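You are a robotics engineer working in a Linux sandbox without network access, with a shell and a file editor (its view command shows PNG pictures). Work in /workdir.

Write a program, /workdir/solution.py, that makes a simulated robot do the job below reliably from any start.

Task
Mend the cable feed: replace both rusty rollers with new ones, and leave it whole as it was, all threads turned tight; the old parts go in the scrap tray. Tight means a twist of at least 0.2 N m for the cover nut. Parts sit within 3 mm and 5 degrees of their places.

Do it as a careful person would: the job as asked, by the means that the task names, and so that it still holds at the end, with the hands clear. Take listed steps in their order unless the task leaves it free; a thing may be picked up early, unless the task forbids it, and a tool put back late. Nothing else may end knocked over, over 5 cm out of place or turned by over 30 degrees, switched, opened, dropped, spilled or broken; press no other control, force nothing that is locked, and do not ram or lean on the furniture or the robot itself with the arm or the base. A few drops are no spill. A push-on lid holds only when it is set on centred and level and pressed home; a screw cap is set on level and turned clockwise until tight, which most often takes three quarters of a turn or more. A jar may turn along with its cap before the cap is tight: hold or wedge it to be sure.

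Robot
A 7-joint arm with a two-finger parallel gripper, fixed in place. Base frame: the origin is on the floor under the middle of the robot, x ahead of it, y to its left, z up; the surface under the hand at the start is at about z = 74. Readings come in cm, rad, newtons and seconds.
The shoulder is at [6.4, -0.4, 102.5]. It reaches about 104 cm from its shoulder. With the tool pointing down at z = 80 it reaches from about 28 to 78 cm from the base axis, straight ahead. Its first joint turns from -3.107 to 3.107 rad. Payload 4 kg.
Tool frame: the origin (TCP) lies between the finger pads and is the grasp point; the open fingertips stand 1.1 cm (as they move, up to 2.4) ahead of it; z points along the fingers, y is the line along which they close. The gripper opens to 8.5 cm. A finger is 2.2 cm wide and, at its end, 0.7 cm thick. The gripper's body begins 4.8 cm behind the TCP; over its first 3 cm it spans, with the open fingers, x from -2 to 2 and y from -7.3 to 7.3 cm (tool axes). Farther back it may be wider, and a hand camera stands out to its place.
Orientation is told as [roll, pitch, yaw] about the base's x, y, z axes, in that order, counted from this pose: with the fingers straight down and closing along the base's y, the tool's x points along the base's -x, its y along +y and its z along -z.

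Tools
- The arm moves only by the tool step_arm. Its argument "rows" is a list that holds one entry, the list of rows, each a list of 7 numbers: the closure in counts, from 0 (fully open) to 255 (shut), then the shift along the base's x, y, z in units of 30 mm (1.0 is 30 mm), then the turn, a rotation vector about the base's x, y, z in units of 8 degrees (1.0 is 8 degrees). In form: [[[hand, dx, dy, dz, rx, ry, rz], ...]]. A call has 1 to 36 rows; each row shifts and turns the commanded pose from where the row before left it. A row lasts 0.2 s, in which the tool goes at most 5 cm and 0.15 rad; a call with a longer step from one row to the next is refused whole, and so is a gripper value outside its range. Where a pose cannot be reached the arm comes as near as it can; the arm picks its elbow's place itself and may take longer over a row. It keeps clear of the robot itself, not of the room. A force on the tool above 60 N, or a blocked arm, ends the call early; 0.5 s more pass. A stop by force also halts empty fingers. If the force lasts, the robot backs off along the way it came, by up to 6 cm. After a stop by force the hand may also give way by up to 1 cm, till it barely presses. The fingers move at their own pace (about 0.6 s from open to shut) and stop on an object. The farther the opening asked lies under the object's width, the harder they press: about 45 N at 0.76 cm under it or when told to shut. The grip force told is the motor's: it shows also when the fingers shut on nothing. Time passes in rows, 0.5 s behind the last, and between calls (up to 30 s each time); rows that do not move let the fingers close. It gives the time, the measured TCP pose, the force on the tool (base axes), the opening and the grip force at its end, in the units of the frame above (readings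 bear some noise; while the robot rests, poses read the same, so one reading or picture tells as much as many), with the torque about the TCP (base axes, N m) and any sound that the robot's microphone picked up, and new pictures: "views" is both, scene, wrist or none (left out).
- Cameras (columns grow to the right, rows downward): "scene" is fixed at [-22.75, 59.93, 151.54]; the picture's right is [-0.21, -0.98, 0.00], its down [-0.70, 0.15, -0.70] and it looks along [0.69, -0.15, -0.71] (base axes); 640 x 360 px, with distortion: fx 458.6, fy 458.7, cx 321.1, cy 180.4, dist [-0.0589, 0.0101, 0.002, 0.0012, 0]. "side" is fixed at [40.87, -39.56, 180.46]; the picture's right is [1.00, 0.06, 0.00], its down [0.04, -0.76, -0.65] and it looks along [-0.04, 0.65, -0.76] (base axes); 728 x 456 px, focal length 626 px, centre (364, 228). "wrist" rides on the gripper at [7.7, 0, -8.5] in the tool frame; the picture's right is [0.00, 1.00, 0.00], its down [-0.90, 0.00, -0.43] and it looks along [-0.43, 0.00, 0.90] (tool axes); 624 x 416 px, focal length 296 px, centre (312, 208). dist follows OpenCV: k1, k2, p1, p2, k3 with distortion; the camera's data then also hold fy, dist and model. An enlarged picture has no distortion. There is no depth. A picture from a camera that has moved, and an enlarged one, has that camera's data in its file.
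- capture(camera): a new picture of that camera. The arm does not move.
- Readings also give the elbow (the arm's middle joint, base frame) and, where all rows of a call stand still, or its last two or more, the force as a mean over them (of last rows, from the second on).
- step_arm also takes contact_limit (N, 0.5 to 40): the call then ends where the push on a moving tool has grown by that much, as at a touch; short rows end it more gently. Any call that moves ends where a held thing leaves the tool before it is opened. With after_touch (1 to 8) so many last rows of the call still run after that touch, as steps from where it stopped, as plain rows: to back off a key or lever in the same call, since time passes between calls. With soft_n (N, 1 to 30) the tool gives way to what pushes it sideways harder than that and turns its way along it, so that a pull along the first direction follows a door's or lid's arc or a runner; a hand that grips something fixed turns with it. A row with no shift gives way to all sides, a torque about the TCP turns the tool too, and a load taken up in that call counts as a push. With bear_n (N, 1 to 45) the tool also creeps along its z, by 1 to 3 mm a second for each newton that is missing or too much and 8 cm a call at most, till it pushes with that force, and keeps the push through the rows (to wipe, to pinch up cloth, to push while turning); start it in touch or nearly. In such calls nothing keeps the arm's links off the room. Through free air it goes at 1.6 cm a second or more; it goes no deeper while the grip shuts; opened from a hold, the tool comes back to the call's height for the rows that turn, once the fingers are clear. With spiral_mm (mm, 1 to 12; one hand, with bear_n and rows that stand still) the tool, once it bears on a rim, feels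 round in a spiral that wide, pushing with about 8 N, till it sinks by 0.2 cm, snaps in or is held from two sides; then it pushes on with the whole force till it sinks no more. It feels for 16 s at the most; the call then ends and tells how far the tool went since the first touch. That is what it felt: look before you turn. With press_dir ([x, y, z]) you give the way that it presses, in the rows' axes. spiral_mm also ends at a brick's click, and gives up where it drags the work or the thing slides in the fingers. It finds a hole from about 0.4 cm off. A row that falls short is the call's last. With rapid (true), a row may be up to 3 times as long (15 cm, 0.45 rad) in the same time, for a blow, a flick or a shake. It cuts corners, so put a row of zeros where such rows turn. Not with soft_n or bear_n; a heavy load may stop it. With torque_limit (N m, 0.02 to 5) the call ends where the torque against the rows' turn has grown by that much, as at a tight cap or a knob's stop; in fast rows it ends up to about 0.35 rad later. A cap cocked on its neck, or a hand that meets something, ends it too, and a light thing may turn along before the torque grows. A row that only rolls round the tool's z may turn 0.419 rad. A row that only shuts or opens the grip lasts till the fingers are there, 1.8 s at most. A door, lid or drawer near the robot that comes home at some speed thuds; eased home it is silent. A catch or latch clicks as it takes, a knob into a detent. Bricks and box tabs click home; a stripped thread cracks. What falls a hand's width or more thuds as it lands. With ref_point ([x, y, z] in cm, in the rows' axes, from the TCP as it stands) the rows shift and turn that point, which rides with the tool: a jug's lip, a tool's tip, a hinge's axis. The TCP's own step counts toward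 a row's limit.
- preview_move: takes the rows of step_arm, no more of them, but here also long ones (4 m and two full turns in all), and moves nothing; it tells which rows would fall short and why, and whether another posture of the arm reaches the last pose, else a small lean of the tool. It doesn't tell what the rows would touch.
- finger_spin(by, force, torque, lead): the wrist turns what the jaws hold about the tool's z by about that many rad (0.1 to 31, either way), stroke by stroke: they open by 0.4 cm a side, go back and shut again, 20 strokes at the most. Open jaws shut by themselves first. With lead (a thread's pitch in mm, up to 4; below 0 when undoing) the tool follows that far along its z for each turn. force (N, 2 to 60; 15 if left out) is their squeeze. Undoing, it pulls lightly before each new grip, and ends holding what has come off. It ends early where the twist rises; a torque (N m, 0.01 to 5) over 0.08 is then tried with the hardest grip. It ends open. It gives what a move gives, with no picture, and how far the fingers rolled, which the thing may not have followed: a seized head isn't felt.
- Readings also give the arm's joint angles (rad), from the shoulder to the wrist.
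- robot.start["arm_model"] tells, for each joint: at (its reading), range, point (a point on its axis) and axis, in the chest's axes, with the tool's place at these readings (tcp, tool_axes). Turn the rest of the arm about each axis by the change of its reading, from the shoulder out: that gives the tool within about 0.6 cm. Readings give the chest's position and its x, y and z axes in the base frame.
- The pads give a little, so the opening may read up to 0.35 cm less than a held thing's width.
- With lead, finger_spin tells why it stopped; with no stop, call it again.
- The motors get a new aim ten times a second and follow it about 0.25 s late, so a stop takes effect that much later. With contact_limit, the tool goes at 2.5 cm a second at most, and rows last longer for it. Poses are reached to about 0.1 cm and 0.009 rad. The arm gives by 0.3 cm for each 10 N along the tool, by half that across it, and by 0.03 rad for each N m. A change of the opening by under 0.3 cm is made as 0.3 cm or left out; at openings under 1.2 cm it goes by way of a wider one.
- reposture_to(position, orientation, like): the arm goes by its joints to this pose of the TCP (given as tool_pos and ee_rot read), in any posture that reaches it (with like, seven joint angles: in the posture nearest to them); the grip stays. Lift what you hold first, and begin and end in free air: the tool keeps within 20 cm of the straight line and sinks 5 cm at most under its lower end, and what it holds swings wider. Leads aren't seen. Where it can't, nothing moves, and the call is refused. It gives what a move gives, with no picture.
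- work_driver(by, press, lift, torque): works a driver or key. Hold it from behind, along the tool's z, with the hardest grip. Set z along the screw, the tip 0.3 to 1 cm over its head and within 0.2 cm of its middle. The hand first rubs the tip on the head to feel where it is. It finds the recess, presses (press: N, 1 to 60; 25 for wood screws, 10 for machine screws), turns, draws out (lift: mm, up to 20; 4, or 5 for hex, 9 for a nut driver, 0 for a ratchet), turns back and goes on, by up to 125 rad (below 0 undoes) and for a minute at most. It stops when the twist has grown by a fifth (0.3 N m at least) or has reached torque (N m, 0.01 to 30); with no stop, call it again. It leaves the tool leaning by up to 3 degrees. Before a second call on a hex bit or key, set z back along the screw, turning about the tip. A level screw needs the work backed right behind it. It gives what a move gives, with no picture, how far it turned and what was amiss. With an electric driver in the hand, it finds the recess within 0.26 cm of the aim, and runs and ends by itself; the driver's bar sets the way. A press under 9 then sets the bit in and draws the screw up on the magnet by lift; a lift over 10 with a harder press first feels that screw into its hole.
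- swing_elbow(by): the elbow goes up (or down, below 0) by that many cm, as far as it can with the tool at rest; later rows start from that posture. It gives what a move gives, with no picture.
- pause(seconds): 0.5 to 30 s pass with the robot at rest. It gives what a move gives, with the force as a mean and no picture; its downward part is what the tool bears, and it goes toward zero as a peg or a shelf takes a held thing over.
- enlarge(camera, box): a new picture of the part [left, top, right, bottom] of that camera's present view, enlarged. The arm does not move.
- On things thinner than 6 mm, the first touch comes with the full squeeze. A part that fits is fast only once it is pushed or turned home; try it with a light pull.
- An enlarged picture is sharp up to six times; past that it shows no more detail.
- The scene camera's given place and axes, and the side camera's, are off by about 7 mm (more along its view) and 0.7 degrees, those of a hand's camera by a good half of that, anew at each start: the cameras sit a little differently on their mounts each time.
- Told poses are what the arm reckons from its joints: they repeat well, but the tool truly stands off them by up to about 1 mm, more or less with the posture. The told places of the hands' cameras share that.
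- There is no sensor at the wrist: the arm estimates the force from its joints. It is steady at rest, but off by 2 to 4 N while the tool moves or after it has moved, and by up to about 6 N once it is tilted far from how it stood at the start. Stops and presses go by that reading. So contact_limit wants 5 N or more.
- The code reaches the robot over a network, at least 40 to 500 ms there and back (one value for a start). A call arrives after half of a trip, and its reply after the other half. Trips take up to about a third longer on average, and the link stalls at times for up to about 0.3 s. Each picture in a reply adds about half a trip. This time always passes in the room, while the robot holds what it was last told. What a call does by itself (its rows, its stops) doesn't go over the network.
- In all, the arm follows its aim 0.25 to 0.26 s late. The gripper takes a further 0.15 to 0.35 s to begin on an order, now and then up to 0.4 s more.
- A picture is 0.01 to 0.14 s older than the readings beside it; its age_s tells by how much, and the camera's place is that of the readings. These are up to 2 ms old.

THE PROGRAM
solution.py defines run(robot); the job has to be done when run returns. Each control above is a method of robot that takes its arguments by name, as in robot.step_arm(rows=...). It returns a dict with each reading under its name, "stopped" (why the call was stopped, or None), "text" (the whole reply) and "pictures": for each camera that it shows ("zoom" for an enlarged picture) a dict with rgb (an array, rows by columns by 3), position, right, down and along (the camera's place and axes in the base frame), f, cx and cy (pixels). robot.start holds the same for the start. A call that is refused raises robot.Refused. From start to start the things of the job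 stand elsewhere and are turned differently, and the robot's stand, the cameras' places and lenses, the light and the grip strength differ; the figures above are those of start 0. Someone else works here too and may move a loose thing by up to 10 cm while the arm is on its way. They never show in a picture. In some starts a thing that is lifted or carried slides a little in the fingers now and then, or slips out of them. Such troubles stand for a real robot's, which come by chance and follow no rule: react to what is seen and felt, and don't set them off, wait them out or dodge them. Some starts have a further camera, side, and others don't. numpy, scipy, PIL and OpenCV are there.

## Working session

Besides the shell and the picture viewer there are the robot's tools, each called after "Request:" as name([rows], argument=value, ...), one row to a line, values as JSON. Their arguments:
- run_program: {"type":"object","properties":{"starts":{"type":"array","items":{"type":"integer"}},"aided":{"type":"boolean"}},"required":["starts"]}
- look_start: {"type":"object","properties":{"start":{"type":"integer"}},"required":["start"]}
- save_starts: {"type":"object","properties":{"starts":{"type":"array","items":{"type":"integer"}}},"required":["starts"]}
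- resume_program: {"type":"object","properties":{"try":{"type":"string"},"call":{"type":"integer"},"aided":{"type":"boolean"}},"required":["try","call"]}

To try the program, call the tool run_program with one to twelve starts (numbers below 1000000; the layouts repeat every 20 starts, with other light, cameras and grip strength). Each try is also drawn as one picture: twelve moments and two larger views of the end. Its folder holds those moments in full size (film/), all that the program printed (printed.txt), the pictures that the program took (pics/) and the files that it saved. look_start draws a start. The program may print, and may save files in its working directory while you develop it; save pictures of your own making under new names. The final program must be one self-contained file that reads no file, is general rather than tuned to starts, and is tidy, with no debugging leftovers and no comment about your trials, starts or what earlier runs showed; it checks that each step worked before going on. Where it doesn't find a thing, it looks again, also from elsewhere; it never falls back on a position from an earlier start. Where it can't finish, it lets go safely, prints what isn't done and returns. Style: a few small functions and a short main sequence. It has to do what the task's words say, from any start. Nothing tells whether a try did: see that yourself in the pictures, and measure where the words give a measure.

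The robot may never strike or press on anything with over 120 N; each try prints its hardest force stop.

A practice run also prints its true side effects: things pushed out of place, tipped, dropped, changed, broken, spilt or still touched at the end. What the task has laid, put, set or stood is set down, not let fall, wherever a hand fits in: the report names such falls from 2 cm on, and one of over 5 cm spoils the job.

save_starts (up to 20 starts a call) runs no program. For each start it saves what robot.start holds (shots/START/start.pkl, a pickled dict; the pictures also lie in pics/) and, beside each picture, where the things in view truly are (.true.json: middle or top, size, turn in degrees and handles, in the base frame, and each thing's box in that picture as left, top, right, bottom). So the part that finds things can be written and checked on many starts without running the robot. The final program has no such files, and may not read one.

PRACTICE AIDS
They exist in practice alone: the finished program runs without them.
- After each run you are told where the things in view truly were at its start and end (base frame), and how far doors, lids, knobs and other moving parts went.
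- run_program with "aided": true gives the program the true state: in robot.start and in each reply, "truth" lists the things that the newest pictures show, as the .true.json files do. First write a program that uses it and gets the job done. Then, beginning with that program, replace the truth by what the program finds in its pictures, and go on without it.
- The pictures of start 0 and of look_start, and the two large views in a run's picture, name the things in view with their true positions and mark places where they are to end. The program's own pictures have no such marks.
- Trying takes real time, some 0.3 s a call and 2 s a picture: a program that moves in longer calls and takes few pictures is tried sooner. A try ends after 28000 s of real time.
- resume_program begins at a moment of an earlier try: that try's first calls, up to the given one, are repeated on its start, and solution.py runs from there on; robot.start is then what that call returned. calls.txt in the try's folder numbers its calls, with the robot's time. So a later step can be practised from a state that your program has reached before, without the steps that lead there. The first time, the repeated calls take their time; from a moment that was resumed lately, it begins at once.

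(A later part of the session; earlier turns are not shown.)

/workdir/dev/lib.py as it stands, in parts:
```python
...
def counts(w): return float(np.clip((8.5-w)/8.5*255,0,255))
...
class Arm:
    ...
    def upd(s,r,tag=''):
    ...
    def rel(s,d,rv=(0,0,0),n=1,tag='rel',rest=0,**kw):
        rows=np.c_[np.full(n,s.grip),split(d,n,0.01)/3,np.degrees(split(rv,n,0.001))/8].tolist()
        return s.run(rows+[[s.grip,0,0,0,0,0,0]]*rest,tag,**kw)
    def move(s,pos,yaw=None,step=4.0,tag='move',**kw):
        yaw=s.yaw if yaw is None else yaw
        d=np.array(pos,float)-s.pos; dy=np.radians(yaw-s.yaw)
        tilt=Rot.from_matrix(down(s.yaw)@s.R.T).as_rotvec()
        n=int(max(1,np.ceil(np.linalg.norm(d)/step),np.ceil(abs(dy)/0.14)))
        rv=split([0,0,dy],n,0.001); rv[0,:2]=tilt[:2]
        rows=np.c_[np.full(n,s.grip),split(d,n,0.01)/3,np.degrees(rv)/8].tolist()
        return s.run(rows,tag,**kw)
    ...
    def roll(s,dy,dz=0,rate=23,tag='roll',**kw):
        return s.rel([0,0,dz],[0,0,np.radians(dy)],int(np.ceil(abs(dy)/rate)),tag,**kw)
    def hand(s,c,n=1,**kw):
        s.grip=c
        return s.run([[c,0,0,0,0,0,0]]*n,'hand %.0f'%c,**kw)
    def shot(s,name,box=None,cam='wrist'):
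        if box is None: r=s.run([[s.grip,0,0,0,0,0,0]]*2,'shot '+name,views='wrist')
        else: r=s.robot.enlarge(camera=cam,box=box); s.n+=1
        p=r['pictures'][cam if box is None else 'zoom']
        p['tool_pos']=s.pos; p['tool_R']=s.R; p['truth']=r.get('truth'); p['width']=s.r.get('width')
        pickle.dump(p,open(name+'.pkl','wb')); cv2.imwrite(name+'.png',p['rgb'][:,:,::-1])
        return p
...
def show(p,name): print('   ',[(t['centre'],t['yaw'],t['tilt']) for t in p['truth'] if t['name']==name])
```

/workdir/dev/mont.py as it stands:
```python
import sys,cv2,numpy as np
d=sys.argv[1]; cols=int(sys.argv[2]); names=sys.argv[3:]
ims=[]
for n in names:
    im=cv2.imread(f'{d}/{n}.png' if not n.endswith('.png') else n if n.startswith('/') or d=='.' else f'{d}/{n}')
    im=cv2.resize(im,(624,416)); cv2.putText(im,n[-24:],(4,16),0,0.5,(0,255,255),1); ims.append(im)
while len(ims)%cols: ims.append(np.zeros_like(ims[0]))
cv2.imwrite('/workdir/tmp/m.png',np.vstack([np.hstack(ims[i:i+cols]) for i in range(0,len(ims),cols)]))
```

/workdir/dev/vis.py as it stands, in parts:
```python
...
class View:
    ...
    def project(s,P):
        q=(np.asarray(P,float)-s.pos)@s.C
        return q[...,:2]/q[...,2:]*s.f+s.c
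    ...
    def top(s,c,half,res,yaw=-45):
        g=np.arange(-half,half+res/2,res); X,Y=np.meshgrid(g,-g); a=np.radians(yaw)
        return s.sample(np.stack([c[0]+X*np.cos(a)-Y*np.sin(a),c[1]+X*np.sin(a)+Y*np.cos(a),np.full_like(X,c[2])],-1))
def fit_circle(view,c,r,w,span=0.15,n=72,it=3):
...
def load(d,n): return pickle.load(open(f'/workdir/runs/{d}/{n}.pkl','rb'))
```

```bash
cd /workdir; grep -v "move\|shot" runs/008_start8/printed.txt | cut -c1-125 | head -78; python3 dev/mont.py runs/008_start8 3 r0_overz r0_heldz t1_after barez s1 i0z
```

```text
0 start t 270.9 [45.53, 31.55, 87.0] [-0.004, -0.002, -2.358] F [1.6, 0.9, -1.1] M -0.12 w 4.56 0.0 2.99 times; it has an f, 
1 hand 138 t 272.0 [45.53, 31.52, 87.0] [-0.004, 0.0, -2.358] F [1.6, 0.8, -1.0] M -0.13 w 3.89 0.0
3 fine t 275.2 [43.49, 32.05, 84.99] [0.0, 0.0, 2.878] F [1.2, 0.6, -1.3] M -0.06 w 3.89 0.1
4 fine t 276.3 [43.49, 32.05, 84.99] [0.0, 0.0, 2.878] F [1.2, 0.7, -1.4] M -0.07 w 3.89 0.1
5 fine t 277.3 [43.49, 32.05, 84.99] [0.002, 0.0, 2.878] F [1.2, 0.7, -1.3] M -0.07 w 3.89 0.1
   err [-0.03  0.01 -0.01]
8 rel t 281.2 [43.53, 32.07, 80.02] [0.002, 0.0, 2.878] F [0.1, 1.2, -0.4] M -0.1 w 3.89 0.1
9 hand 255 t 282.4 [43.52, 32.06, 80.02] [0.002, 0.0, 2.878] F [0.3, 1.0, -0.4] M -0.09 w 3.17 54.0
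10 rel t 284.7 [43.59, 32.07, 85.07] [0.0, 0.0, 2.878] F [0.9, 1.1, -1.2] M -0.15 w 3.17 53.7
17 rel t 293.9 [63.53, 12.93, 77.02] [0.0, 0.003, -2.218] F [0.2, 1.5, -1.0] M -0.24 w 3.17 53.8 touch
18 hand 129 t 295.1 [63.54, 12.93, 77.02] [0.0, 0.003, -2.218] F [0.4, 1.4, -1.3] M -0.25 w 4.15 0.0
21 hand 138 t 298.9 [63.43, 12.9, 86.98] [0.002, -0.008, -2.218] F [0.8, 0.9, -2.2] M -0.11 w 3.89 0.0
23 fine t 301.9 [46.15, 29.45, 85.01] [-0.002, -0.002, -1.309] F [1.1, 1.3, -0.9] M 0.0 w 3.89 0.1
   err [0.02 0.02 0.01]
26 rel t 305.8 [46.16, 29.44, 79.98] [-0.002, -0.002, -1.309] F [-0.9, 0.9, -0.6] M 0.1 w 3.89 0.2
27 hand 255 t 307.0 [46.15, 29.45, 79.98] [0.002, 0.007, -1.309] F [-0.2, 2.3, -1.9] M 0.08 w 3.17 53.6
28 rel t 309.3 [46.13, 29.47, 85.03] [0.002, 0.005, -1.307] F [0.8, 0.4, -2.1] M -0.16 w 3.17 53.9
35 rel t 319.8 [68.06, 9.54, 77.02] [-0.005, -0.002, -2.213] F [0.5, 0.9, -0.5] M -0.06 w 3.17 54.2 touch
36 hand 129 t 320.8 [68.07, 9.54, 77.02] [-0.005, -0.002, -2.213] F [0.9, 1.1, -0.6] M -0.06 w 4.15 0.0
42 hand 105 t 329.3 [45.59, 31.5, 87.03] [0.003, 0.0, -2.353] F [0.7, 1.1, -1.1] M -0.27 w 5.09 0.0
45 fine t 332.7 [30.23, 34.22, 81.0] [-0.007, -0.003, -2.361] F [1.6, 0.9, -0.3] M -0.12 w 5.09 0.0
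46 fine t 333.8 [30.23, 34.22, 81.0] [-0.007, -0.005, -2.361] F [1.6, 0.8, -0.3] M -0.11 w 5.09 0.0
47 fine t 334.8 [30.23, 34.22, 81.0] [-0.007, -0.005, -2.361] F [1.6, 0.9, -0.3] M -0.12 w 5.09 0.2
   err [0.03 0.02 0.  ]
50 hand 255 t 339.9 [30.1, 34.14, 76.59] [0.0, 0.002, -2.363] F [0.9, 0.9, -0.7] M 0.0 w 3.19 53.2
54 fine t 345.6 [43.51, 31.98, 84.52] [0.0, -0.003, 2.884] F [1.1, 1.0, -1.8] M 0.02 w 3.19 53.6
55 fine t 346.6 [43.5, 32.08, 84.49] [0.0, -0.003, 2.884] F [0.8, 0.7, -1.4] M 0.01 w 3.19 53.5
56 fine t 347.6 [43.51, 32.08, 84.5] [0.0, -0.003, 2.884] F [0.6, 0.8, -1.3] M 0.01 w 3.19 53.9
   err [-0.01  0.04  0.  ]
60 fine t 350.8 [43.77, 31.78, 82.28] [0.002, 0.004, 2.883] F [1.0, 1.2, -1.9] M 0.05 w 3.19 53.7
61 fine t 351.9 [43.7, 31.92, 82.34] [0.002, 0.004, 2.883] F [0.6, 1.2, -2.3] M 0.1 w 3.19 54.3
62 fine t 352.9 [43.75, 31.76, 82.31] [0.002, 0.004, 2.883] F [1.0, -0.3, -1.7] M 0.07 w 3.19 54.2
   err [ 0.02 -0.07  0.01]
63 rel t 354.4 [43.73, 31.77, 81.9] [0.002, 0.002, 2.883] F [-0.2, 0.2, -1.1] M 0.04 w 3.19 53.7 touch
66 fine t 357.1 [43.63, 31.87, 82.28] [0.002, 0.004, 2.883] F [0.5, 0.8, -2.8] M -0.12 w 3.19 53.4
67 fine t 358.1 [43.69, 31.99, 82.37] [0.002, 0.004, 2.883] F [0.4, 0.6, -2.0] M -0.15 w 3.19 54.1
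68 fine t 359.1 [43.63, 31.83, 82.23] [0.002, 0.004, 2.883] F [0.2, 1.2, -2.6] M -0.12 w 3.19 53.7
   err [-0.03 -0.07 -0.07]
69 rel t 360.8 [43.61, 31.92, 81.78] [0.0, -0.002, 2.885] F [-0.2, 1.1, 0.0] M -0.15 w 3.19 53.7 touch
72 fine t 363.4 [43.65, 31.95, 82.32] [0.0, 0.0, 2.885] F [0.5, 1.0, -2.6] M -0.19 w 3.19 53.3
73 fine t 364.4 [43.64, 31.95, 82.31] [0.0, 0.0, 2.885] F [0.6, 1.1, -2.6] M -0.19 w 3.19 53.7
74 fine t 365.5 [43.52, 31.98, 82.29] [0.0, 0.0, 2.885] F [0.5, 0.5, -2.3] M -0.15 w 3.19 53.3
   err [-0.07  0.01 -0.01]
75 rel t 368.9 [43.48, 32.03, 80.0] [0.0, 0.0, 2.883] F [-0.3, 1.8, -0.3] M 0.0 w 3.19 53.8 touch
78 fine t 371.9 [43.54, 32.03, 82.29] [0.0, 0.0, 2.885] F [0.0, 0.4, -1.7] M -0.16 w 3.19 53.7
   err [ 0.02 -0.01 -0.01]
79 rel t 375.5 [43.49, 32.06, 79.99] [0.0, 0.0, 2.885] F [1.0, 1.5, -1.1] M -0.14 w 3.19 53.9 touch
80 hand 138 t 377.2 [43.5, 32.06, 79.99] [0.0, 0.0, 2.885] F [1.1, 1.8, -1.3] M -0.14 w 3.96 0.1
81 rel t 378.8 [43.51, 32.04, 87.07] [-0.002, 0.0, 2.884] F [0.9, 1.4, -1.1] M -0.17 w 3.96 0.0
    [([47.1, 33.0, 78.2], -45.0, 0), ([43.6, 32.0, 78.2], 116.0, 0), ([60.3, 23.6, 74.8], -12.0, 0)]
83 hand 105 t 381.1 [43.53, 32.04, 87.0] [0.0, 0.0, 2.885] F [1.1, 1.4, -1.0] M -0.17 w 5.04 0.0
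86 fine t 384.8 [60.26, 23.64, 80.96] [0.002, 0.005, 3.138] F [0.2, 0.4, -0.6] M -0.18 w 5.04 0.1
87 fine t 385.8 [60.36, 23.6, 81.05] [0.002, 0.005, 3.138] F [0.7, 1.2, -0.3] M -0.18 w 5.04 0.1
88 fine t 386.8 [60.25, 23.63, 80.94] [0.002, 0.005, 3.138] F [0.7, 2.0, -1.1] M -0.11 w 5.04 0.0
   err [-0.05  0.03 -0.06]
91 hand 255 t 391.7 [60.29, 23.54, 76.67] [0.0, -0.002, 3.138] F [0.3, 1.9, -1.8] M 0.0 w 3.12 53.2
95 fine t 398.6 [46.14, 29.42, 84.57] [0.002, 0.002, -1.302] F [0.7, 1.5, -2.4] M -0.25 w 3.12 53.4
96 fine t 399.6 [46.14, 29.43, 84.54] [0.002, 0.002, -1.302] F [0.5, 1.5, -2.5] M -0.25 w 3.12 53.9
97 fine t 400.6 [46.14, 29.44, 84.46] [0.002, 0.002, -1.302] F [0.6, 1.3, -2.5] M -0.24 w 3.12 54.3
   err [ 0.01  0.01 -0.04]
101 fine t 403.7 [46.15, 29.49, 82.28] [-0.003, 0.0, -1.304] F [1.5, 0.9, -1.7] M -0.26 w 3.12 53.2
102 fine t 404.7 [46.12, 29.39, 82.37] [-0.001, 0.0, -1.304] F [0.7, 1.0, -1.4] M -0.27 w 3.12 54.1
103 fine t 405.8 [46.1, 29.38, 82.2] [-0.003, 0.0, -1.304] F [-0.2, 2.1, -1.0] M -0.29 w 3.12 53.7
   err [-0.03 -0.05 -0.1 ]
104 rel t 409.2 [46.18, 29.42, 80.07] [-0.003, 0.0, -1.304] F [0.2, 1.0, -1.0] M -0.27 w 3.12 53.9 touch
105 hand 138 t 410.4 [46.18, 29.41, 80.07] [-0.003, 0.0, -1.304] F [0.7, 0.9, -1.6] M -0.26 w 3.96 0.1
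106 rel t 412.0 [46.13, 29.43, 87.07] [-0.001, 0.002, -1.304] F [0.1, 1.2, -0.8] M -0.01 w 3.96 0.2
    [([47.1, 33.0, 78.2], -45.0, 0), ([43.6, 32.0, 78.2], 116.0, 0), ([46.2, 29.4, 78.2], 94.0, 0)]
.............................................................................................................................
```

View /workdir/tmp/m.png

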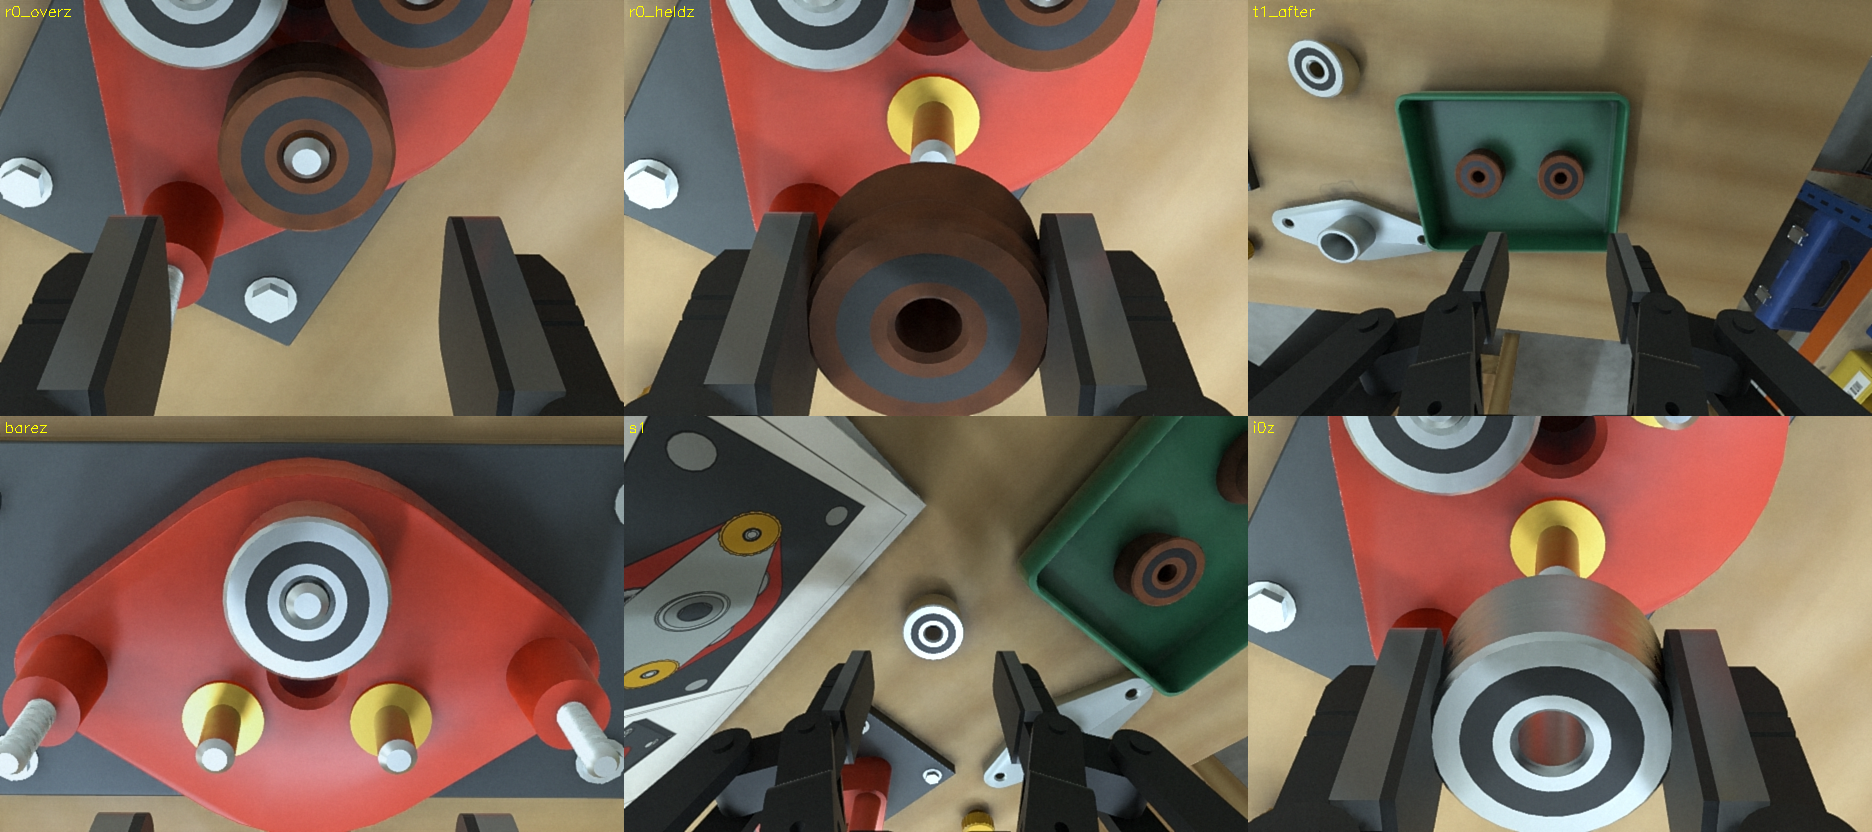

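```bash
cd /workdir; cat > dev/e6.py <<'EOF'
def run(robot):
    a=Arm(robot,grip=138,yaw=-75)
    c=np.array([45.58,31.49]); u=np.array([1,-1])/2**.5; v=np.array([1,1])/2**.5
    P=lambda x,y,z: np.array([*(c+x*u+y*v),z])
    Z=[208,160,416,299]
    a.hand(counts(4.6)); a.move([52,15.25,87],-135); a.move([52,15.25,82]); a.shot('c0'); a.move([52,15.25,77.45],step=1); a.hand(255)
    a.move([52,15.25,88],step=2); a.move(P(0,0,88)); a.shot('c1'); a.shot('c1z',[130,100,494,342])
    a.move(P(0.25,0.1,85.5),step=1)
    a.rel([0,0,-3],n=15,contact_limit=6)
    a.hand(255,n=3,bear_n=8,spiral_mm=4)
    a.hand(counts(4.0)); a.rel([0,0,5],n=5); show(a.shot('c2'),'feed cover')
    for k,(x,q) in enumerate([(5.2,(42.75,20.2)),(-5.2,(35.65,41.33))]):
        b=np.degrees(np.arctan2(P(x,0,0)[1],P(x,0,0)[0]-6))
        a.hand(counts(4)); a.move([*q,87],-135); a.move([*q,81]); a.shot('n%d_0'%k); a.move([*q,76.65],step=1); a.hand(255)
        a.move([*q,87],step=2); a.move(P(x,0,87),b-180+140); a.shot('n%d_1'%k); a.shot('n%d_1z'%k,Z)
        a.move(P(x+0.2*k,0,84.7),step=1)
        a.rel([0,0,-2],n=10,contact_limit=6)
        if k: a.hand(255,n=3,bear_n=6,spiral_mm=4)
        show(a.shot('n%d_2'%k),'cover nut')
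        for i in range(7):
            a.hand(255); a.roll(-280,-0.08,torque_limit=0.4)
            a.hand(counts(3.3)); a.roll(280)
            if i in (0,6): show(a.shot('n%d_3'%k),'cover nut')
        if k==0:
            a.hand(255)
            for i in range(28):
                r=a.roll(-10,rate=5,rest=2)
                if abs(r['moment'][2])>0.6: break
            a.hand(counts(3.3))
        else:
            a.upd(robot.finger_spin(by=12,force=30,lead=1.0,torque=0.35),'spin')
        show(a.shot('n%d_4'%k),'cover nut')
        a.rel([0,0,5],n=5)
    print('.'*1500)
EOF
cat dev/lib.py dev/e6.py > solution.py
```

```text
(no output)
```

Request:
resume_program(try="008_start8", call=235, aided=true)

```text
start 8: the program crashed; ended at 717 s after 134 calls; force stops 0; side effects: cf cover is still touched; picture: runs/009_start8/film.png
truly, at the start (base frame, cm): feed roller middle [47.1, 33.0, 78.2], turned -45.0 degrees; feed roller middle [30.2, 34.2, 74.8], turned 176.0 degrees; feed roller middle [60.3, 23.6, 74.8], turned -12.0 degrees; feed cover middle [45.6, 31.5, 80.9], turned -45.0 degrees; cover nut middle [41.9, 35.2, 80.9], turned -45.0 degrees; cover nut middle [49.3, 27.8, 80.9], turned -45.0 degrees; rusty roller middle [43.5, 32.0, 78.2], turned -45.0 degrees; rusty roller middle [46.2, 29.4, 78.2], turned -45.0 degrees; scrap top [65.6, 11.2, 74.4], turned -37.0 degrees; scrap tray middle [65.6, 11.2, 75.4], turned -37.0 degrees
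truly, at the end (base frame, cm): feed roller middle [47.1, 33.0, 78.2], turned -45.0 degrees; feed roller middle [43.6, 32.0, 78.2], turned 116.0 degrees; feed roller middle [46.2, 29.4, 78.2], turned 94.0 degrees; feed cover middle [45.6, 31.4, 80.9], turned -45.0 degrees; cover nut middle [41.9, 35.2, 81.1], turned 45.0 degrees; cover nut middle [49.3, 27.8, 80.9], turned -3.0 degrees; rusty roller middle [63.6, 12.9, 75.2], turned 23.0 degrees; rusty roller middle [68.0, 9.5, 75.2], turned -97.0 degrees; scrap top [65.7, 11.2, 74.4], turned -37.0 degrees; leaflet middle [58.6, 45.7, 87.3], turned -46.0 degrees; scrap tray middle [65.7, 11.2, 75.4], turned -37.0 degrees
.07, 35.15, 82.64] [0.006, -0.005, 0.058] F [1.4, 3.3, -2.2] M -0.06 w 2.47 53.7
128 roll t 700.5 [41.93, 35.26, 82.64] [0.002, -0.012, 1.454] F [-0.8, 4.4, -1.5] M -0.23 w 2.45 53.9
129 hand 156 t 702.1 [41.94, 35.26, 82.65] [0.004, -0.012, 1.449] F [1.4, 0.4, -1.8] M -0.16 w 3.31 0.1
130 roll t 706.6 [42.14, 35.0, 82.52] [0.003, -0.008, 0.059] F [2.0, 1.0, -1.4] M -0.24 w 3.31 0.1
131 hand 255 t 708.0 [42.13, 35.18, 82.6] [-0.004, -0.007, 0.061] F [1.3, 4.3, -1.4] M -0.19 w 2.47 53.0
132 roll t 710.6 [41.84, 34.98, 82.59] [-0.003, -0.005, -1.939] F [2.1, 1.3, -1.6] M 0.12 w 2.47 53.6 stopped in row 6: the torque grew by the amount asked; the commanded pose is now the measured one
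133 hand 156 t 711.8 [41.85, 34.98, 82.59] [-0.003, -0.005, -1.938] F [2.5, 0.9, -1.5] M 0.13 w 3.31 0.1
134 roll t 716.9 [41.87, 34.99, 82.52] [-0.001, -0.007, 1.684] F [1.7, 0.6, 1.7] M -0.06 w 3.31 0.0 out of reach, approached as far as the arm can: row 10 (row 10: joint 6, 7 at its end (1 is at the shoulder); short by 0.2 cm and 
Traceback (most recent call last):
  File "solution.py", line 86, in run
    a.hand(counts(3.3)); a.roll(280)
                         ~~~~~~^^^^^
  File "solution.py", line 52, in roll
    return s.rel([0,0,dz],[0,0,np.radians(dy)],int(np.ceil(abs(dy)/rate)),tag,**kw)
           ~~~~~^^^^^^^^^^^^^^^^^^^^^^^^^^^^^^^^^^^^^^^^^^^^^^^^^^^^^^^^^^^^^^^^^^^
  File "solution.py", line 35, in rel
    return s.run(rows+[[s.grip,0,0,0,0,0,0]]*rest,tag,**kw)
           ~~~~~^^^^^^^^^^^^^^^^^^^^^^^^^^^^^^^^^^^^^^^^^^^
  File "solution.py", line 30, in run
    if 'out of reach' in r['text']: raise SystemError(r['text'])
                                    ^^^^^^^^^^^^^^^^^^^^^^^^^^^^
SystemError: time: 716.9
tool_pos: [41.87, 34.99, 82.52]
ee_rot: [-0.001, -0.007, 1.684]
force: [1.7, 0.6, 1.7]
moment: [-0.48, 0.19, -0.06]
width: 3.31
finger_force: 0.0
joint angles: [0.223, 1.688, -2.061, 1.602, 1.691, 2.054, 3.061]
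elbow: [47.08, 7.8, 98.09]
out of reach, approached as far as the arm can: row 10 (row 10: joint 6, 7 at its end (1 is at the shoulder); short by 0.2 cm and 0.14 rad)
joints allow a turn about the tool's z of: [6.109, 0.0]
chest position: [-0.01, -0.01, 102.47]
chest axes: [[1.0, 0.0, 0.0001], [0.0, 1.0, 0.0001], [-0.0001, -0.0001, 1.0]]
```

```bash
cd /workdir; grep -v "move\|shot\|hand 156" runs/009_start8/printed.txt | grep -v "hand 255.*w 2.4[0-9] [0-9.]*$" | sed -E 's/ t [0-9.]+//; s/\[-?0\.0[0-9]*, -?0\.0[0-9]*, /[/' | cut -c1-190 | head -90
```

```text
0 start [46.14, 29.42, 87.04] [-1.304] F [0.1, 1.2, -0.9] M -0.01 w 3.96 0.1
1 hand 117 [46.13, 29.42, 87.04] [-1.304] F [0.2, 1.2, -0.8] M -0.02 w 4.63 0.0
6 hand 255 [51.96, 15.27, 77.44] [-2.356] F [0.7, 2.1, -0.8] M -0.12 w 3.0 53.2
12 rel [45.9, 31.4, 85.03] [-2.356] F [0.6, 1.0, -1.5] M -0.14 w 3.0 53.7 touch
13 hand 255 [45.58, 31.37, 82.81] [-2.356] F [0.7, 1.5, -0.7] M -0.12 w 3.0 53.6 the tool went since the first touch: [-0.33, -0.04, -2.21] stopped in row 3: it sank and bears again, or is h
14 hand 135 [45.58, 31.37, 82.81] [-2.356] F [1.4, 1.6, -0.9] M -0.13 w 3.96 0.0
15 rel [45.63, 31.33, 87.87] [-2.356] F [1.3, 0.1, -1.8] M -0.3 w 3.96 0.1
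    [([45.6, 31.4, 80.9], -45.0, 0)]
17 hand 135 [45.62, 31.33, 87.82] [-2.356] F [1.4, 0.0, -1.9] M -0.31 w 3.96 0.0
28 rel [49.27, 27.81, 83.44] [-0.128] F [0.7, 0.4, -0.5] M -0.15 w 2.47 53.9 touch
    [([35.6, 41.3, 74.7], -105.0, 0), ([49.3, 27.8, 81.5], 36.0, 0)]
31 roll [49.26, 27.83, 83.38] [1.271] F [0.0, 0.7, -1.8] M -0.03 w 2.47 54.1
33 roll [49.26, 27.77, 83.38] [-0.121] F [0.6, 0.8, -1.6] M -0.21 w 3.31 0.0
    [([35.6, 41.3, 74.7], -105.0, 0), ([49.3, 27.8, 81.5], 116.0, 0)]
36 roll [49.27, 27.78, 83.3] [1.271] F [2.4, 0.8, -0.8] M -0.16 w 2.45 53.5
38 roll [49.24, 27.77, 83.26] [-0.126] F [1.5, 1.0, -0.9] M -0.14 w 3.31 0.0
40 roll [49.26, 27.78, 83.31] [1.264] F [2.1, -0.3, 0.7] M -0.19 w 2.47 53.5
42 roll [49.29, 27.81, 83.19] [-0.127] F [1.3, 1.6, -1.2] M -0.11 w 3.36 0.1
44 roll [49.27, 27.79, 83.15] [1.271] F [1.9, -0.2, -1.6] M -0.14 w 2.45 53.7
46 roll [49.27, 27.83, 83.12] [-0.126] F [0.4, 1.0, -1.4] M 0.05 w 3.31 0.1
48 roll [49.23, 27.75, 83.08] [1.267] F [0.8, -1.5, -0.1] M -0.17 w 2.47 53.8
50 roll [49.28, 27.83, 83.11] [-0.126] F [0.9, 0.4, -1.7] M 0.0 w 3.31 0.1
52 roll [49.27, 27.8, 83.01] [1.265] F [1.7, 0.3, -1.3] M -0.07 w 2.47 53.8
54 roll [49.2, 27.88, 82.98] [-0.126] F [1.2, 1.5, -1.8] M -0.21 w 3.31 0.1
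56 roll [49.25, 27.81, 82.93] [1.271] F [2.0, -0.6, -1.2] M -0.12 w 2.47 53.8
58 roll [49.25, 27.84, 82.94] [-0.124] F [1.0, 1.2, -1.5] M -0.08 w 3.31 0.2
    [([35.6, 41.3, 74.7], -105.0, 0), ([49.3, 27.8, 81.0], -123.0, 0)]
61 roll [49.25, 27.82, 82.95] [-0.298] F [0.3, 1.5, -1.9] M -0.09 w 2.47 53.6
62 roll [49.25, 27.83, 82.94] [-0.475] F [0.1, 0.5, -1.8] M -0.12 w 2.47 53.0
63 roll [49.26, 27.83, 82.94] [-0.649] F [0.1, 1.4, -0.9] M -0.17 w 2.47 53.8
64 roll [49.26, 27.83, 82.94] [-0.829] F [1.5, 1.6, -2.2] M -0.14 w 2.47 53.4
65 roll [49.26, 27.83, 82.94] [-1.002] F [1.3, 1.4, -1.2] M -0.01 w 2.47 54.0
66 roll [49.27, 27.84, 82.93] [-1.173] F [1.1, 1.5, -0.5] M -0.23 w 2.47 53.6
67 roll [49.27, 27.84, 82.93] [-1.348] F [0.9, 1.4, -1.5] M -0.3 w 2.47 54.6
68 roll [49.27, 27.84, 82.93] [-1.522] F [0.4, 1.1, -0.7] M -0.19 w 2.47 53.4
69 roll [49.27, 27.84, 82.93] [-1.7] F [1.2, 2.1, -1.7] M -0.19 w 2.47 53.8
70 roll [49.28, 27.83, 82.92] [-1.873] F [1.4, 1.8, -1.9] M -0.17 w 2.47 53.9
71 roll [49.28, 27.83, 82.92] [-2.051] F [0.3, 1.3, -2.1] M -0.12 w 2.47 53.8
72 roll [49.28, 27.83, 82.92] [-2.225] F [0.8, 1.4, -1.2] M 0.01 w 2.47 53.2
73 roll [49.28, 27.83, 82.91] [-2.4] F [0.4, 0.5, -1.7] M 0.0 w 2.47 53.4
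74 roll [49.29, 27.83, 82.91] [-2.571] F [1.0, 1.7, -1.2] M -0.16 w 2.47 53.3
75 roll [49.29, 27.82, 82.91] [-2.754] F [3.3, 1.2, -1.7] M -0.06 w 2.47 53.3
76 roll [49.28, 27.82, 82.91] [-2.922] F [4.4, 1.8, -1.4] M -0.09 w 2.47 53.5
77 roll [49.28, 27.82, 82.9] [-3.096] F [1.0, 1.0, -0.9] M -0.15 w 2.47 53.6
78 roll [49.28, 27.82, 82.9] [3.012] F [1.0, 1.3, -1.3] M -0.09 w 2.47 53.7
79 roll [49.28, 27.82, 82.9] [2.838] F [1.3, 1.1, -1.2] M -0.1 w 2.47 53.3
80 roll [49.28, 27.82, 82.9] [2.665] F [2.0, 0.9, -1.3] M -0.1 w 2.47 53.8
81 roll [49.28, 27.82, 82.9] [2.487] F [0.8, -0.7, -0.6] M -0.22 w 2.47 53.2
82 roll [49.28, 27.82, 82.89] [2.318] F [1.8, 0.8, -0.5] M 0.07 w 2.47 53.6
83 roll [49.27, 27.82, 82.89] [2.142] F [1.4, 2.6, -1.5] M -0.03 w 2.47 53.5
84 roll [49.27, 27.8, 82.84] [1.967] F [0.9, 1.7, -1.7] M 0.05 w 2.47 54.0
85 roll [49.27, 27.84, 82.82] [1.791] F [1.2, 1.3, -2.1] M 0.2 w 2.47 53.9
86 roll [49.27, 27.85, 82.82] [1.62] F [2.3, 2.3, -2.7] M 0.1 w 2.47 53.6
87 roll [49.28, 27.8, 82.83] [1.44] F [0.8, 1.7, -4.1] M -0.03 w 2.47 53.7
88 roll [49.28, 27.81, 82.85] [1.272] F [1.2, 1.3, -6.5] M 0.13 w 2.45 53.4
    [([35.6, 41.3, 74.7], -105.0, 0), ([49.3, 27.8, 80.9], -3.0, 0)]
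91 rel [49.21, 27.77, 87.98] [1.262] F [1.3, 1.3, -1.8] M -0.09 w 3.31 0.1
92 hand 135 [49.21, 27.77, 87.94] [1.262] F [1.3, 1.3, -1.8] M -0.09 w 4.03 0.1
103 rel [41.96, 35.09, 83.97] [0.075] F [-1.6, 2.1, -2.6] M -0.15 w 2.47 53.1 touch
104 hand 255 [41.93, 35.12, 83.38] [0.059] F [-1.9, 2.5, 3.9] M -0.09 w 2.45 53.7 the tool went since the first touch: [0.03, -0.03, -0.02]
    [([42.0, 35.1, 81.5], 36.0, 0), ([49.3, 27.8, 80.9], -3.0, 0)]
107 roll [41.92, 35.13, 83.3] [1.455] F [-3.7, 2.5, 3.3] M -0.15 w 2.45 53.9
109 roll [42.16, 35.03, 82.95] [0.063] F [1.3, 0.8, -1.5] M -0.12 w 3.31 0.1
    [([41.9, 35.2, 81.5], 117.0, 0), ([49.3, 27.8, 80.9], -3.0, 0)]
112 roll [41.93, 35.35, 82.86] [1.452] F [-2.3, 5.5, -1.9] M -0.06 w 2.47 53.1
114 roll [42.1, 34.95, 82.9] [0.063] F [1.2, 2.0, -2.1] M -0.03 w 3.31 0.0
116 roll [41.91, 35.32, 82.82] [1.45] F [-2.8, 5.5, -3.3] M -0.13 w 2.45 53.0
118 roll [42.15, 34.95, 82.8] [0.059] F [0.8, 0.7, -0.9] M 0.03 w 3.31 0.1
120 roll [41.93, 35.36, 82.74] [1.456] F [-2.7, 6.0, -1.6] M -0.06 w 2.47 53.5
122 roll [42.13, 34.92, 82.72] [0.064] F [0.8, 0.4, -1.9] M -0.28 w 3.29 0.0
124 roll [41.91, 35.33, 82.66] [1.455] F [-3.3, 6.0, -2.8] M -0.1 w 2.45 53.5
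126 roll [42.19, 34.98, 82.66] [0.058] F [1.1, 0.9, -1.3] M 0.01 w 3.29 0.1
128 roll [41.93, 35.26, 82.64] [1.454] F [-0.8, 4.4, -1.5] M -0.23 w 2.45 53.9
130 roll [42.14, 35.0, 82.52] [0.059] F [2.0, 1.0, -1.4] M -0.24 w 3.31 0.1
132 roll [41.84, 34.98, 82.59] [-1.939] F [2.1, 1.3, -1.6] M 0.12 w 2.47 53.6 stopped in row 6: the torque grew by the amount asked; the commanded pose is now the measured one
134 roll [41.87, 34.99, 82.52] [1.684] F [1.7, 0.6, 1.7] M -0.06 w 3.31 0.0 out of reach, approached as far as the arm can: row 10 (row 10: joint 6, 7 at its end (1 is at the shoulder); shor
Traceback (most recent call last):
  File "solution.py", line 86, in run
    a.hand(counts(3.3)); a.roll(280)
                         ~~~~~~^^^^^
  File "solution.py", line 52, in roll
    return s.rel([0,0,dz],[0,0,np.radians(dy)],int(np.ceil(abs(dy)/rate)),tag,**kw)
           ~~~~~^^^^^^^^^^^^^^^^^^^^^^^^^^^^^^^^^^^^^^^^^^^^^^^^^^^^^^^^^^^^^^^^^^^
  File "solution.py", line 35, in rel
    return s.run(rows+[[s.grip,0,0,0,0,0,0]]*rest,tag,**kw)
           ~~~~~^^^^^^^^^^^^^^^^^^^^^^^^^^^^^^^^^^^^^^^^^^^
```

```bash
cd /workdir; grep -E "^(59|60|88|89|90) " runs/009_start8/printed.txt | cut -c1-130; cat > dev/e7.py <<'EOF'
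def mz(a):
    r=a.robot.pause(seconds=1.0); print('   M',r['moment'],'F',r['force'],r['ee_rot'][2]); return r
def run(robot):
    a=Arm(robot,grip=156,yaw=-7)
    for tq in (0.25,0.5):
        r=a.upd(robot.finger_spin(by=12,force=30,lead=1.0,torque=tq),'spin')
        a.grip=counts(r['width'])
        show(a.shot('n'),'cover nut'); print(r['joint angles'])
    a.yaw=(a.yaw+320)%360-320
    a.move(a.pos,-100)
    for deg in (-5,-10,-20,-40,-90,5,10,20):
        a.hand(255); mz(a); a.roll(deg,rate=5); mz(a); a.hand(counts(3.3)); mz(a)
        show(a.shot('n'),'cover nut'); a.roll(-deg)
    print('.'*1500)
EOF
cat dev/lib.py dev/e7.py > solution.py; sed -n 292,296p runs/009_start8/calls.txt
```

```text
59 shot n0_3 t 543.1 [49.25, 27.84, 82.94] [0.0, -0.003, -0.129] F [1.0, 1.5, -1.2] M -0.07 w 3.31 0.0
60 hand 255 t 544.4 [49.25, 27.82, 82.95] [0.0, -0.003, -0.129] F [0.6, 0.2, -0.6] M -0.06 w 2.47 54.0
88 roll t 585.6 [49.28, 27.81, 82.85] [0.002, -0.003, 1.272] F [1.2, 1.3, -6.5] M 0.13 w 2.45 53.4
89 hand 156 t 588.0 [49.28, 27.78, 82.6] [0.002, -0.003, 1.262] F [0.8, 2.0, -1.4] M -0.07 w 3.31 0.1
90 shot n0_4 t 589.0 [49.3, 27.79, 82.65] [0.0, -0.003, 1.262] F [0.9, 1.9, -1.4] M -0.07 w 3.31 0.1
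292 537.7 s step_arm
293 542.1 s step_arm
294 543.1 s step_arm
295 544.4 s step_arm
296 545.8 s step_arm
```

Request:
resume_program(try="009_start8", call=294, aided=true)

```text
start 8: the program ran to its end; ended at 671 s after 69 calls; force stops 0; side effects: none; picture: runs/010_start8/film.png
truly, at the start (base frame, cm): feed roller middle [47.1, 33.0, 78.2], turned -45.0 degrees; feed roller middle [30.2, 34.2, 74.8], turned 176.0 degrees; feed roller middle [60.3, 23.6, 74.8], turned -12.0 degrees; feed cover middle [45.6, 31.5, 80.9], turned -45.0 degrees; cover nut middle [41.9, 35.2, 80.9], turned -45.0 degrees; cover nut middle [49.3, 27.8, 80.9], turned -45.0 degrees; rusty roller middle [43.5, 32.0, 78.2], turned -45.0 degrees; rusty roller middle [46.2, 29.4, 78.2], turned -45.0 degrees; scrap top [65.6, 11.2, 74.4], turned -37.0 degrees; scrap tray middle [65.6, 11.2, 75.4], turned -37.0 degrees
truly, at the end (base frame, cm): feed roller middle [47.1, 33.0, 78.2], turned -45.0 degrees; feed roller middle [43.6, 32.0, 78.2], turned 116.0 degrees; feed roller middle [46.2, 29.4, 78.2], turned 94.0 degrees; feed cover middle [45.6, 31.4, 80.9], turned -45.0 degrees; cover nut middle [35.6, 41.3, 74.7], turned -105.0 degrees; cover nut middle [49.3, 27.8, 80.9], turned -2.0 degrees; rusty roller middle [63.6, 12.9, 75.2], turned 23.0 degrees; rusty roller middle [68.0, 9.5, 75.2], turned -97.0 degrees; scrap top [65.7, 11.2, 74.4], turned -37.0 degrees; leaflet middle [58.6, 45.7, 87.3], turned -46.0 degrees; scrap tray middle [65.7, 11.2, 75.4], turned -37.0 degrees
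 -2.1] -1.571
39 shot n t 659.3 [49.26, 27.77, 82.78] [0.003, 0.0, -1.571] F [1.1, 1.3, -2.1] M -0.09 w 3.29 0.1
    [([35.6, 41.3, 74.7], -105.0, 0), ([49.3, 27.8, 80.9], -6.0, 0)]
40 roll t 660.2 [49.27, 27.83, 82.72] [0.004, 0.0, -1.744] F [1.6, 1.8, -2.1] M -0.1 w 3.29 0.0
41 hand 255 t 661.6 [49.27, 27.84, 82.75] [0.002, 0.0, -1.744] F [1.4, 1.5, -1.6] M -0.28 w 2.47 53.4
   M [-0.53, 0.33, -0.31] F [1.3, 2.0, -2.3] -1.744
42 roll t 664.7 [49.25, 27.82, 82.74] [0.004, 0.002, -1.408] F [0.2, 1.5, -0.8] M -0.47 w 2.45 54.0
   M [-0.53, 0.1, -0.27] F [1.0, 2.1, -1.5] -1.402
43 hand 156 t 667.5 [49.25, 27.82, 82.74] [0.004, 0.0, -1.393] F [1.1, 2.1, -1.2] M 0.0 w 3.31 0.2
   M [-0.45, 0.05, -0.01] F [1.1, 2.1, -1.3] -1.393
44 shot n t 670.1 [49.25, 27.82, 82.74] [0.004, 0.0, -1.393] F [1.2, 2.1, -1.2] M 0.0 w 3.31 0.1
    [([35.6, 41.3, 74.7], -105.0, 0), ([49.3, 27.8, 80.9], -2.0, 0)]
45 roll t 671.1 [49.21, 27.8, 82.74] [0.002, -0.001, -1.749] F [0.7, 1.1, -1.8] M -0.07 w 3.31 0.0
.........................................................................................................................................................................................................................................................................................................................................................................................................................................................................................................................................................................................................................................................................................................................................................................................................................................................................................................................................................................................................................................................................................................................................................................................................................................................................................................................................................................................................................................................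...................................................................................................
```

```bash
cd /workdir; grep -v "move\|shot\|hand " runs/010_start8/printed.txt | sed -E 's/\[-?0\.0[0-9]*, -?0\.0[0-9]*, /[/; s/\(\[35.6, 41.3, 74.7\], -105.0, 0\), //' | cut -c1-330 | head -60
```

```text
0 start t 543.1 [49.24, 27.82, 82.95] [-0.129] F [1.0, 1.5, -1.2] M -0.07 w 3.31 0.1
1 spin t 561.4 [49.25, 27.83, 82.87] [-2.957] F [1.8, 1.4, -2.2] M -0.07 w 3.72 0.2 fingers rolled: 3.438 strokes: 3 stopped: the twist at the wrist rose to the torque asked for
    [([49.3, 27.8, 80.9], 10.0, 0)]
[0.412, 0.735, -0.265, 1.559, 0.237, 0.878, -0.579]
3 spin t 576.7 [49.23, 27.82, 82.79] [2.857] F [1.5, 1.1, -1.6] M 0.0 w 3.6 0.0 fingers rolled: 0.297 strokes: 2 stopped: the twist at the wrist rose to the torque asked for
    [([49.3, 27.8, 80.9], -3.0, 0)]
[0.494, 0.719, -0.131, 1.569, 0.122, 0.857, -0.956]
   M [-0.25, 0.29, -0.37] F [3.1, 1.7, -2.0] -1.752
7 roll t 584.8 [49.26, 27.84, 82.79] [-1.824] F [2.5, 2.1, -1.1] M 0.22 w 2.45 54.0
   M [-0.42, 0.44, -0.04] F [3.0, 2.3, -1.0] -1.833
   M [-0.39, 0.21, -0.18] F [1.8, 1.8, -1.1] -1.833
    [([49.3, 27.8, 80.9], -4.0, 0)]
10 roll t 591.0 [49.2, 27.79, 82.8] [-1.745] F [1.3, 1.1, -2.4] M -0.11 w 3.31 0.0
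   M [-0.24, 0.11, -0.04] F [2.5, 0.3, -0.1] -1.749
12 roll t 594.9 [49.25, 27.81, 82.81] [-1.907] F [3.7, 1.3, -2.4] M 0.36 w 2.47 54.0
   M [-0.41, 0.23, 0.08] F [2.6, 1.5, -1.7] -1.916
   M [-0.34, 0.19, -0.11] F [2.3, 1.9, -2.6] -1.921
    [([49.3, 27.8, 80.9], -4.0, 0)]
15 roll t 601.2 [49.27, 27.81, 82.86] [-1.749] F [1.5, 1.2, -1.8] M -0.16 w 3.31 0.1
   M [-0.24, -0.03, 0.0] F [1.6, 0.8, -0.2] -1.751
17 roll t 605.5 [49.27, 27.82, 82.8] [-2.085] F [2.9, 1.9, -1.3] M 0.27 w 2.47 54.3
   M [-0.22, 0.16, -0.22] F [2.3, 1.2, -0.8] -2.093
   M [-0.37, -0.22, -0.02] F [1.2, 1.5, -1.0] -2.093
    [([49.3, 27.8, 80.9], -5.0, 0)]
20 roll t 612.6 [49.21, 27.83, 82.85] [-1.747] F [0.2, 2.1, -1.5] M -0.05 w 3.31 0.1
   M [-0.35, 0.16, -0.11] F [2.7, 1.5, -0.7] -1.749
22 roll t 617.9 [49.22, 27.76, 82.79] [-2.431] F [4.7, -0.3, -2.4] M 0.28 w 2.47 54.1
   M [-0.32, -0.02, 0.07] F [4.4, 0.0, -2.6] -2.438
   M [-0.39, 0.18, -0.08] F [0.7, 1.2, -1.3] -2.44
    [([49.3, 27.8, 80.9], -6.0, 0)]
25 roll t 625.4 [49.25, 27.76, 82.79] [-1.744] F [1.3, 1.9, -1.8] M -0.24 w 3.29 0.0
   M [-0.47, 0.09, 0.0] F [2.2, 1.6, -0.1] -1.747
27 roll t 632.5 [49.23, 27.8, 82.74] [2.981] F [2.1, 1.0, -1.3] M 0.15 w 2.47 53.9
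   M [-0.07, 0.22, -0.04] F [1.8, 1.6, -2.4] 2.972
   M [-0.42, 0.27, -0.07] F [1.8, 2.3, -2.3] 2.972
    [([49.3, 27.8, 80.9], -7.0, 0)]
30 roll t 639.9 [49.2, 27.77, 82.8] [-1.738] F [0.5, 1.1, -2.2] M -0.06 w 3.29 0.0
   M [-0.24, -0.07, -0.07] F [1.4, 1.4, -1.3] -1.742
32 roll t 643.6 [49.26, 27.8, 82.75] [-1.667] F [1.1, 1.0, -1.7] M -0.42 w 2.47 53.6
   M [-0.14, 0.39, -0.31] F [1.2, 0.8, -1.8] -1.656
   M [-0.18, 0.23, -0.06] F [1.1, 0.9, -1.8] -1.656
    [([49.3, 27.8, 80.9], -6.0, 0)]
35 roll t 649.8 [49.19, 27.77, 82.73] [-1.745] F [2.1, 1.1, -2.5] M -0.05 w 3.29 0.0
   M [-0.14, 0.1, -0.02] F [2.0, 1.2, -0.6] -1.745
37 roll t 653.9 [49.26, 27.77, 82.78] [-1.578] F [1.3, 1.7, -2.1] M -0.22 w 2.47 54.0
   M [-0.26, 0.35, -0.17] F [1.3, 1.5, -1.7] -1.571
   M [-0.33, 0.21, -0.09] F [1.1, 1.3, -2.1] -1.571
    [([49.3, 27.8, 80.9], -6.0, 0)]
40 roll t 660.2 [49.27, 27.83, 82.72] [-1.744] F [1.6, 1.8, -2.1] M -0.1 w 3.29 0.0
   M [-0.53, 0.33, -0.31] F [1.3, 2.0, -2.3] -1.744
42 roll t 664.7 [49.25, 27.82, 82.74] [-1.408] F [0.2, 1.5, -0.8] M -0.47 w 2.45 54.0
   M [-0.53, 0.1, -0.27] F [1.0, 2.1, -1.5] -1.402
   M [-0.45, 0.05, -0.01] F [1.1, 2.1, -1.3] -1.393
    [([49.3, 27.8, 80.9], -2.0, 0)]
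45 roll t 671.1 [49.21, 27.8, 82.74] [-1.749] F [0.7, 1.1, -1.8] M -0.07 w 3.31 0.0
..........................................................................................................................................................................................................................................................................................................................................
```

```bash
cd /workdir/dev; cat > g1.py <<'EOF'
from vis import *
m=np.load('/workdir/tmp/mount8.npy'); mount=m[:6]
off=np.array([0.15,-0.035,0])
def V(d,n):
    p=load(d,n); p['position']=p['position']+off; return View(p,mount)
N=m[6:].reshape(2,2)+off[:2]; c=N.mean(0); u=(N[1]-N[0])/np.linalg.norm(N[1]-N[0]); v=np.array([-u[1],u[0]])
print(c,np.degrees(np.arctan2(u[1],u[0])))
uv=lambda p:np.array([(p[:2]-c)@u,(p[:2]-c)@v]).round(3)
P=lambda x,y,z: np.array([*(c+x*u+y*v),z])
w=V('007_start8','openz')
for x,y,W in ((0,2.13,[1,1,1]),(-1.85,-1.07,[1,0,-1]),(1.85,-1.07,[1,0,-1])):
    W=np.array(W)
    for z in (79.0,79.1):
        a=fit_circle(w,P(x,y,z),1.22,W,0.2); b=fit_circle(w,a[0],0.76,-W,0.15); t=fit_circle(w,P(x,y,z+.2),0.26,[0,0,-1],0.12)
        print(z,uv(a[0]),round(a[1],3),a[2],uv(b[0]),round(b[1],3),b[2],'tip',uv(t[0]),round(t[1],3),round(t[2],2))
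def tri(obs):
    s=least_squares(lambda p:np.concatenate([w.project(p)-px for w,px in obs]),P(0,0,80)); return s.x,abs(s.fun).max()
# pin tip and roller top heights from several views
for nm,guess,r,W,views in (('pinA',P(-1.85,-1.07,79.25),0.26,[0,0,-1],[('007_start8','openz'),('008_start8','r0_overz'),('008_start8','barez')]),
   ('rollA',P(-1.85,-1.07,79.05),1.22,[1,0,-1],[('007_start8','openz'),('008_start8','r0_overz')]),
   ('rollB',P(1.85,-1.07,79.05),1.22,[1,0,-1],[('007_start8','openz'),('008_start8','r1_overz'),('008_start8','r0_over')]),
   ('boss',P(0,0,82.4),1.4,None,[('007_start8','kz%d'%i) for i in range(5)])):
    obs=[]
    for d,n in views:
        w=V(d,n); a=fit_circle(w,guess,r,W,0.15); obs.append((w,w.project(a[0]))); print('   ',round(a[1],3),round(a[2],2))
    p,e=tri(obs); print(nm,uv(p),p[2].round(3),e.round(2))
ims=[]
def tile(w,p,half):
    im=np.nan_to_num(w.top(p,half,half/220))[...,::-1].astype(np.uint8).copy()
    for k in np.arange(-int(half*2)/2,half,0.5): 
        x=int(220+k/half*220); cv2.line(im,(x,214),(x,226),(255,0,255),1); cv2.line(im,(214,x),(226,x),(255,0,255),1)
    ims.append(im[:440,:440])
tile(V('007_start8','kz4'),P(0,0,82.4),2); tile(V('007_start8','kz2'),P(0,0,82.4),2)
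tile(V('009_start8','c0'),np.array([52,15.25,74.8])+np.r_[5.2*u,0],2); tile(V('007_start8','o1'),P(0,0,74.6),10)
w=V('009_start8','n0_1z'); tile(w,w.pic['tool_pos']-[0,0,1.17],2)
w=V('009_start8','n0_0'); tile(w,np.array([42.75,20.2,75.48]),2)
w=V('009_start8','c1z'); tile(w,w.pic['tool_pos']-[0,0,2.65],7)
w=V('008_start8','barez'); tile(w,P(5.2,0,81.65),2)
cv2.imwrite('/workdir/tmp/m.png',np.vstack([np.hstack(ims[:4]),np.hstack(ims[4:8])]))
EOF
python3 g1.py
```

```text
[45.56590766 31.46448192] -44.938559807201194
79.0 [0.025 2.148] 1.181 1.0 [0.024 2.147] 0.759 1.0 tip [0.027 2.154] 0.254 1.0
79.1 [0.025 2.179] 1.173 1.0 [0.025 2.178] 0.754 1.0 tip [0.028 2.185] 0.252 1.0
79.0 [-1.856 -1.105] 1.186 1.0 [-1.854 -1.105] 0.754 1.0 tip [-1.852 -1.098] 0.26 1.0
79.1 [-1.843 -1.055] 1.179 1.0 [-1.842 -1.055] 0.749 1.0 tip [-1.84  -1.047] 0.258 1.0
79.0 [ 1.901 -1.107] 1.184 1.0 [ 1.901 -1.106] 0.755 1.0 tip [ 1.901 -1.099] 0.256 0.86
79.1 [ 1.89  -1.056] 1.176 1.0 [ 1.89  -1.055] 0.75 1.0 tip [ 1.89  -1.047] 0.254 0.86
    0.259 1.0
    0.256 1.0
    0.259 1.0
pinA [-1.84  -1.052] 79.316 0.59
    1.183 1.0
    1.184 1.0
rollA [-1.847 -1.053] 79.116 0.31
    1.18 1.0
    1.18 1.0
    1.179 0.88
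rollB [ 1.89  -1.066] 79.082 0.26
    1.4 0.83
    1.404 0.72
    1.401 0.67
    1.4 0.78
    1.403 0.75
boss [0.008 0.003] 82.404 0.71
```

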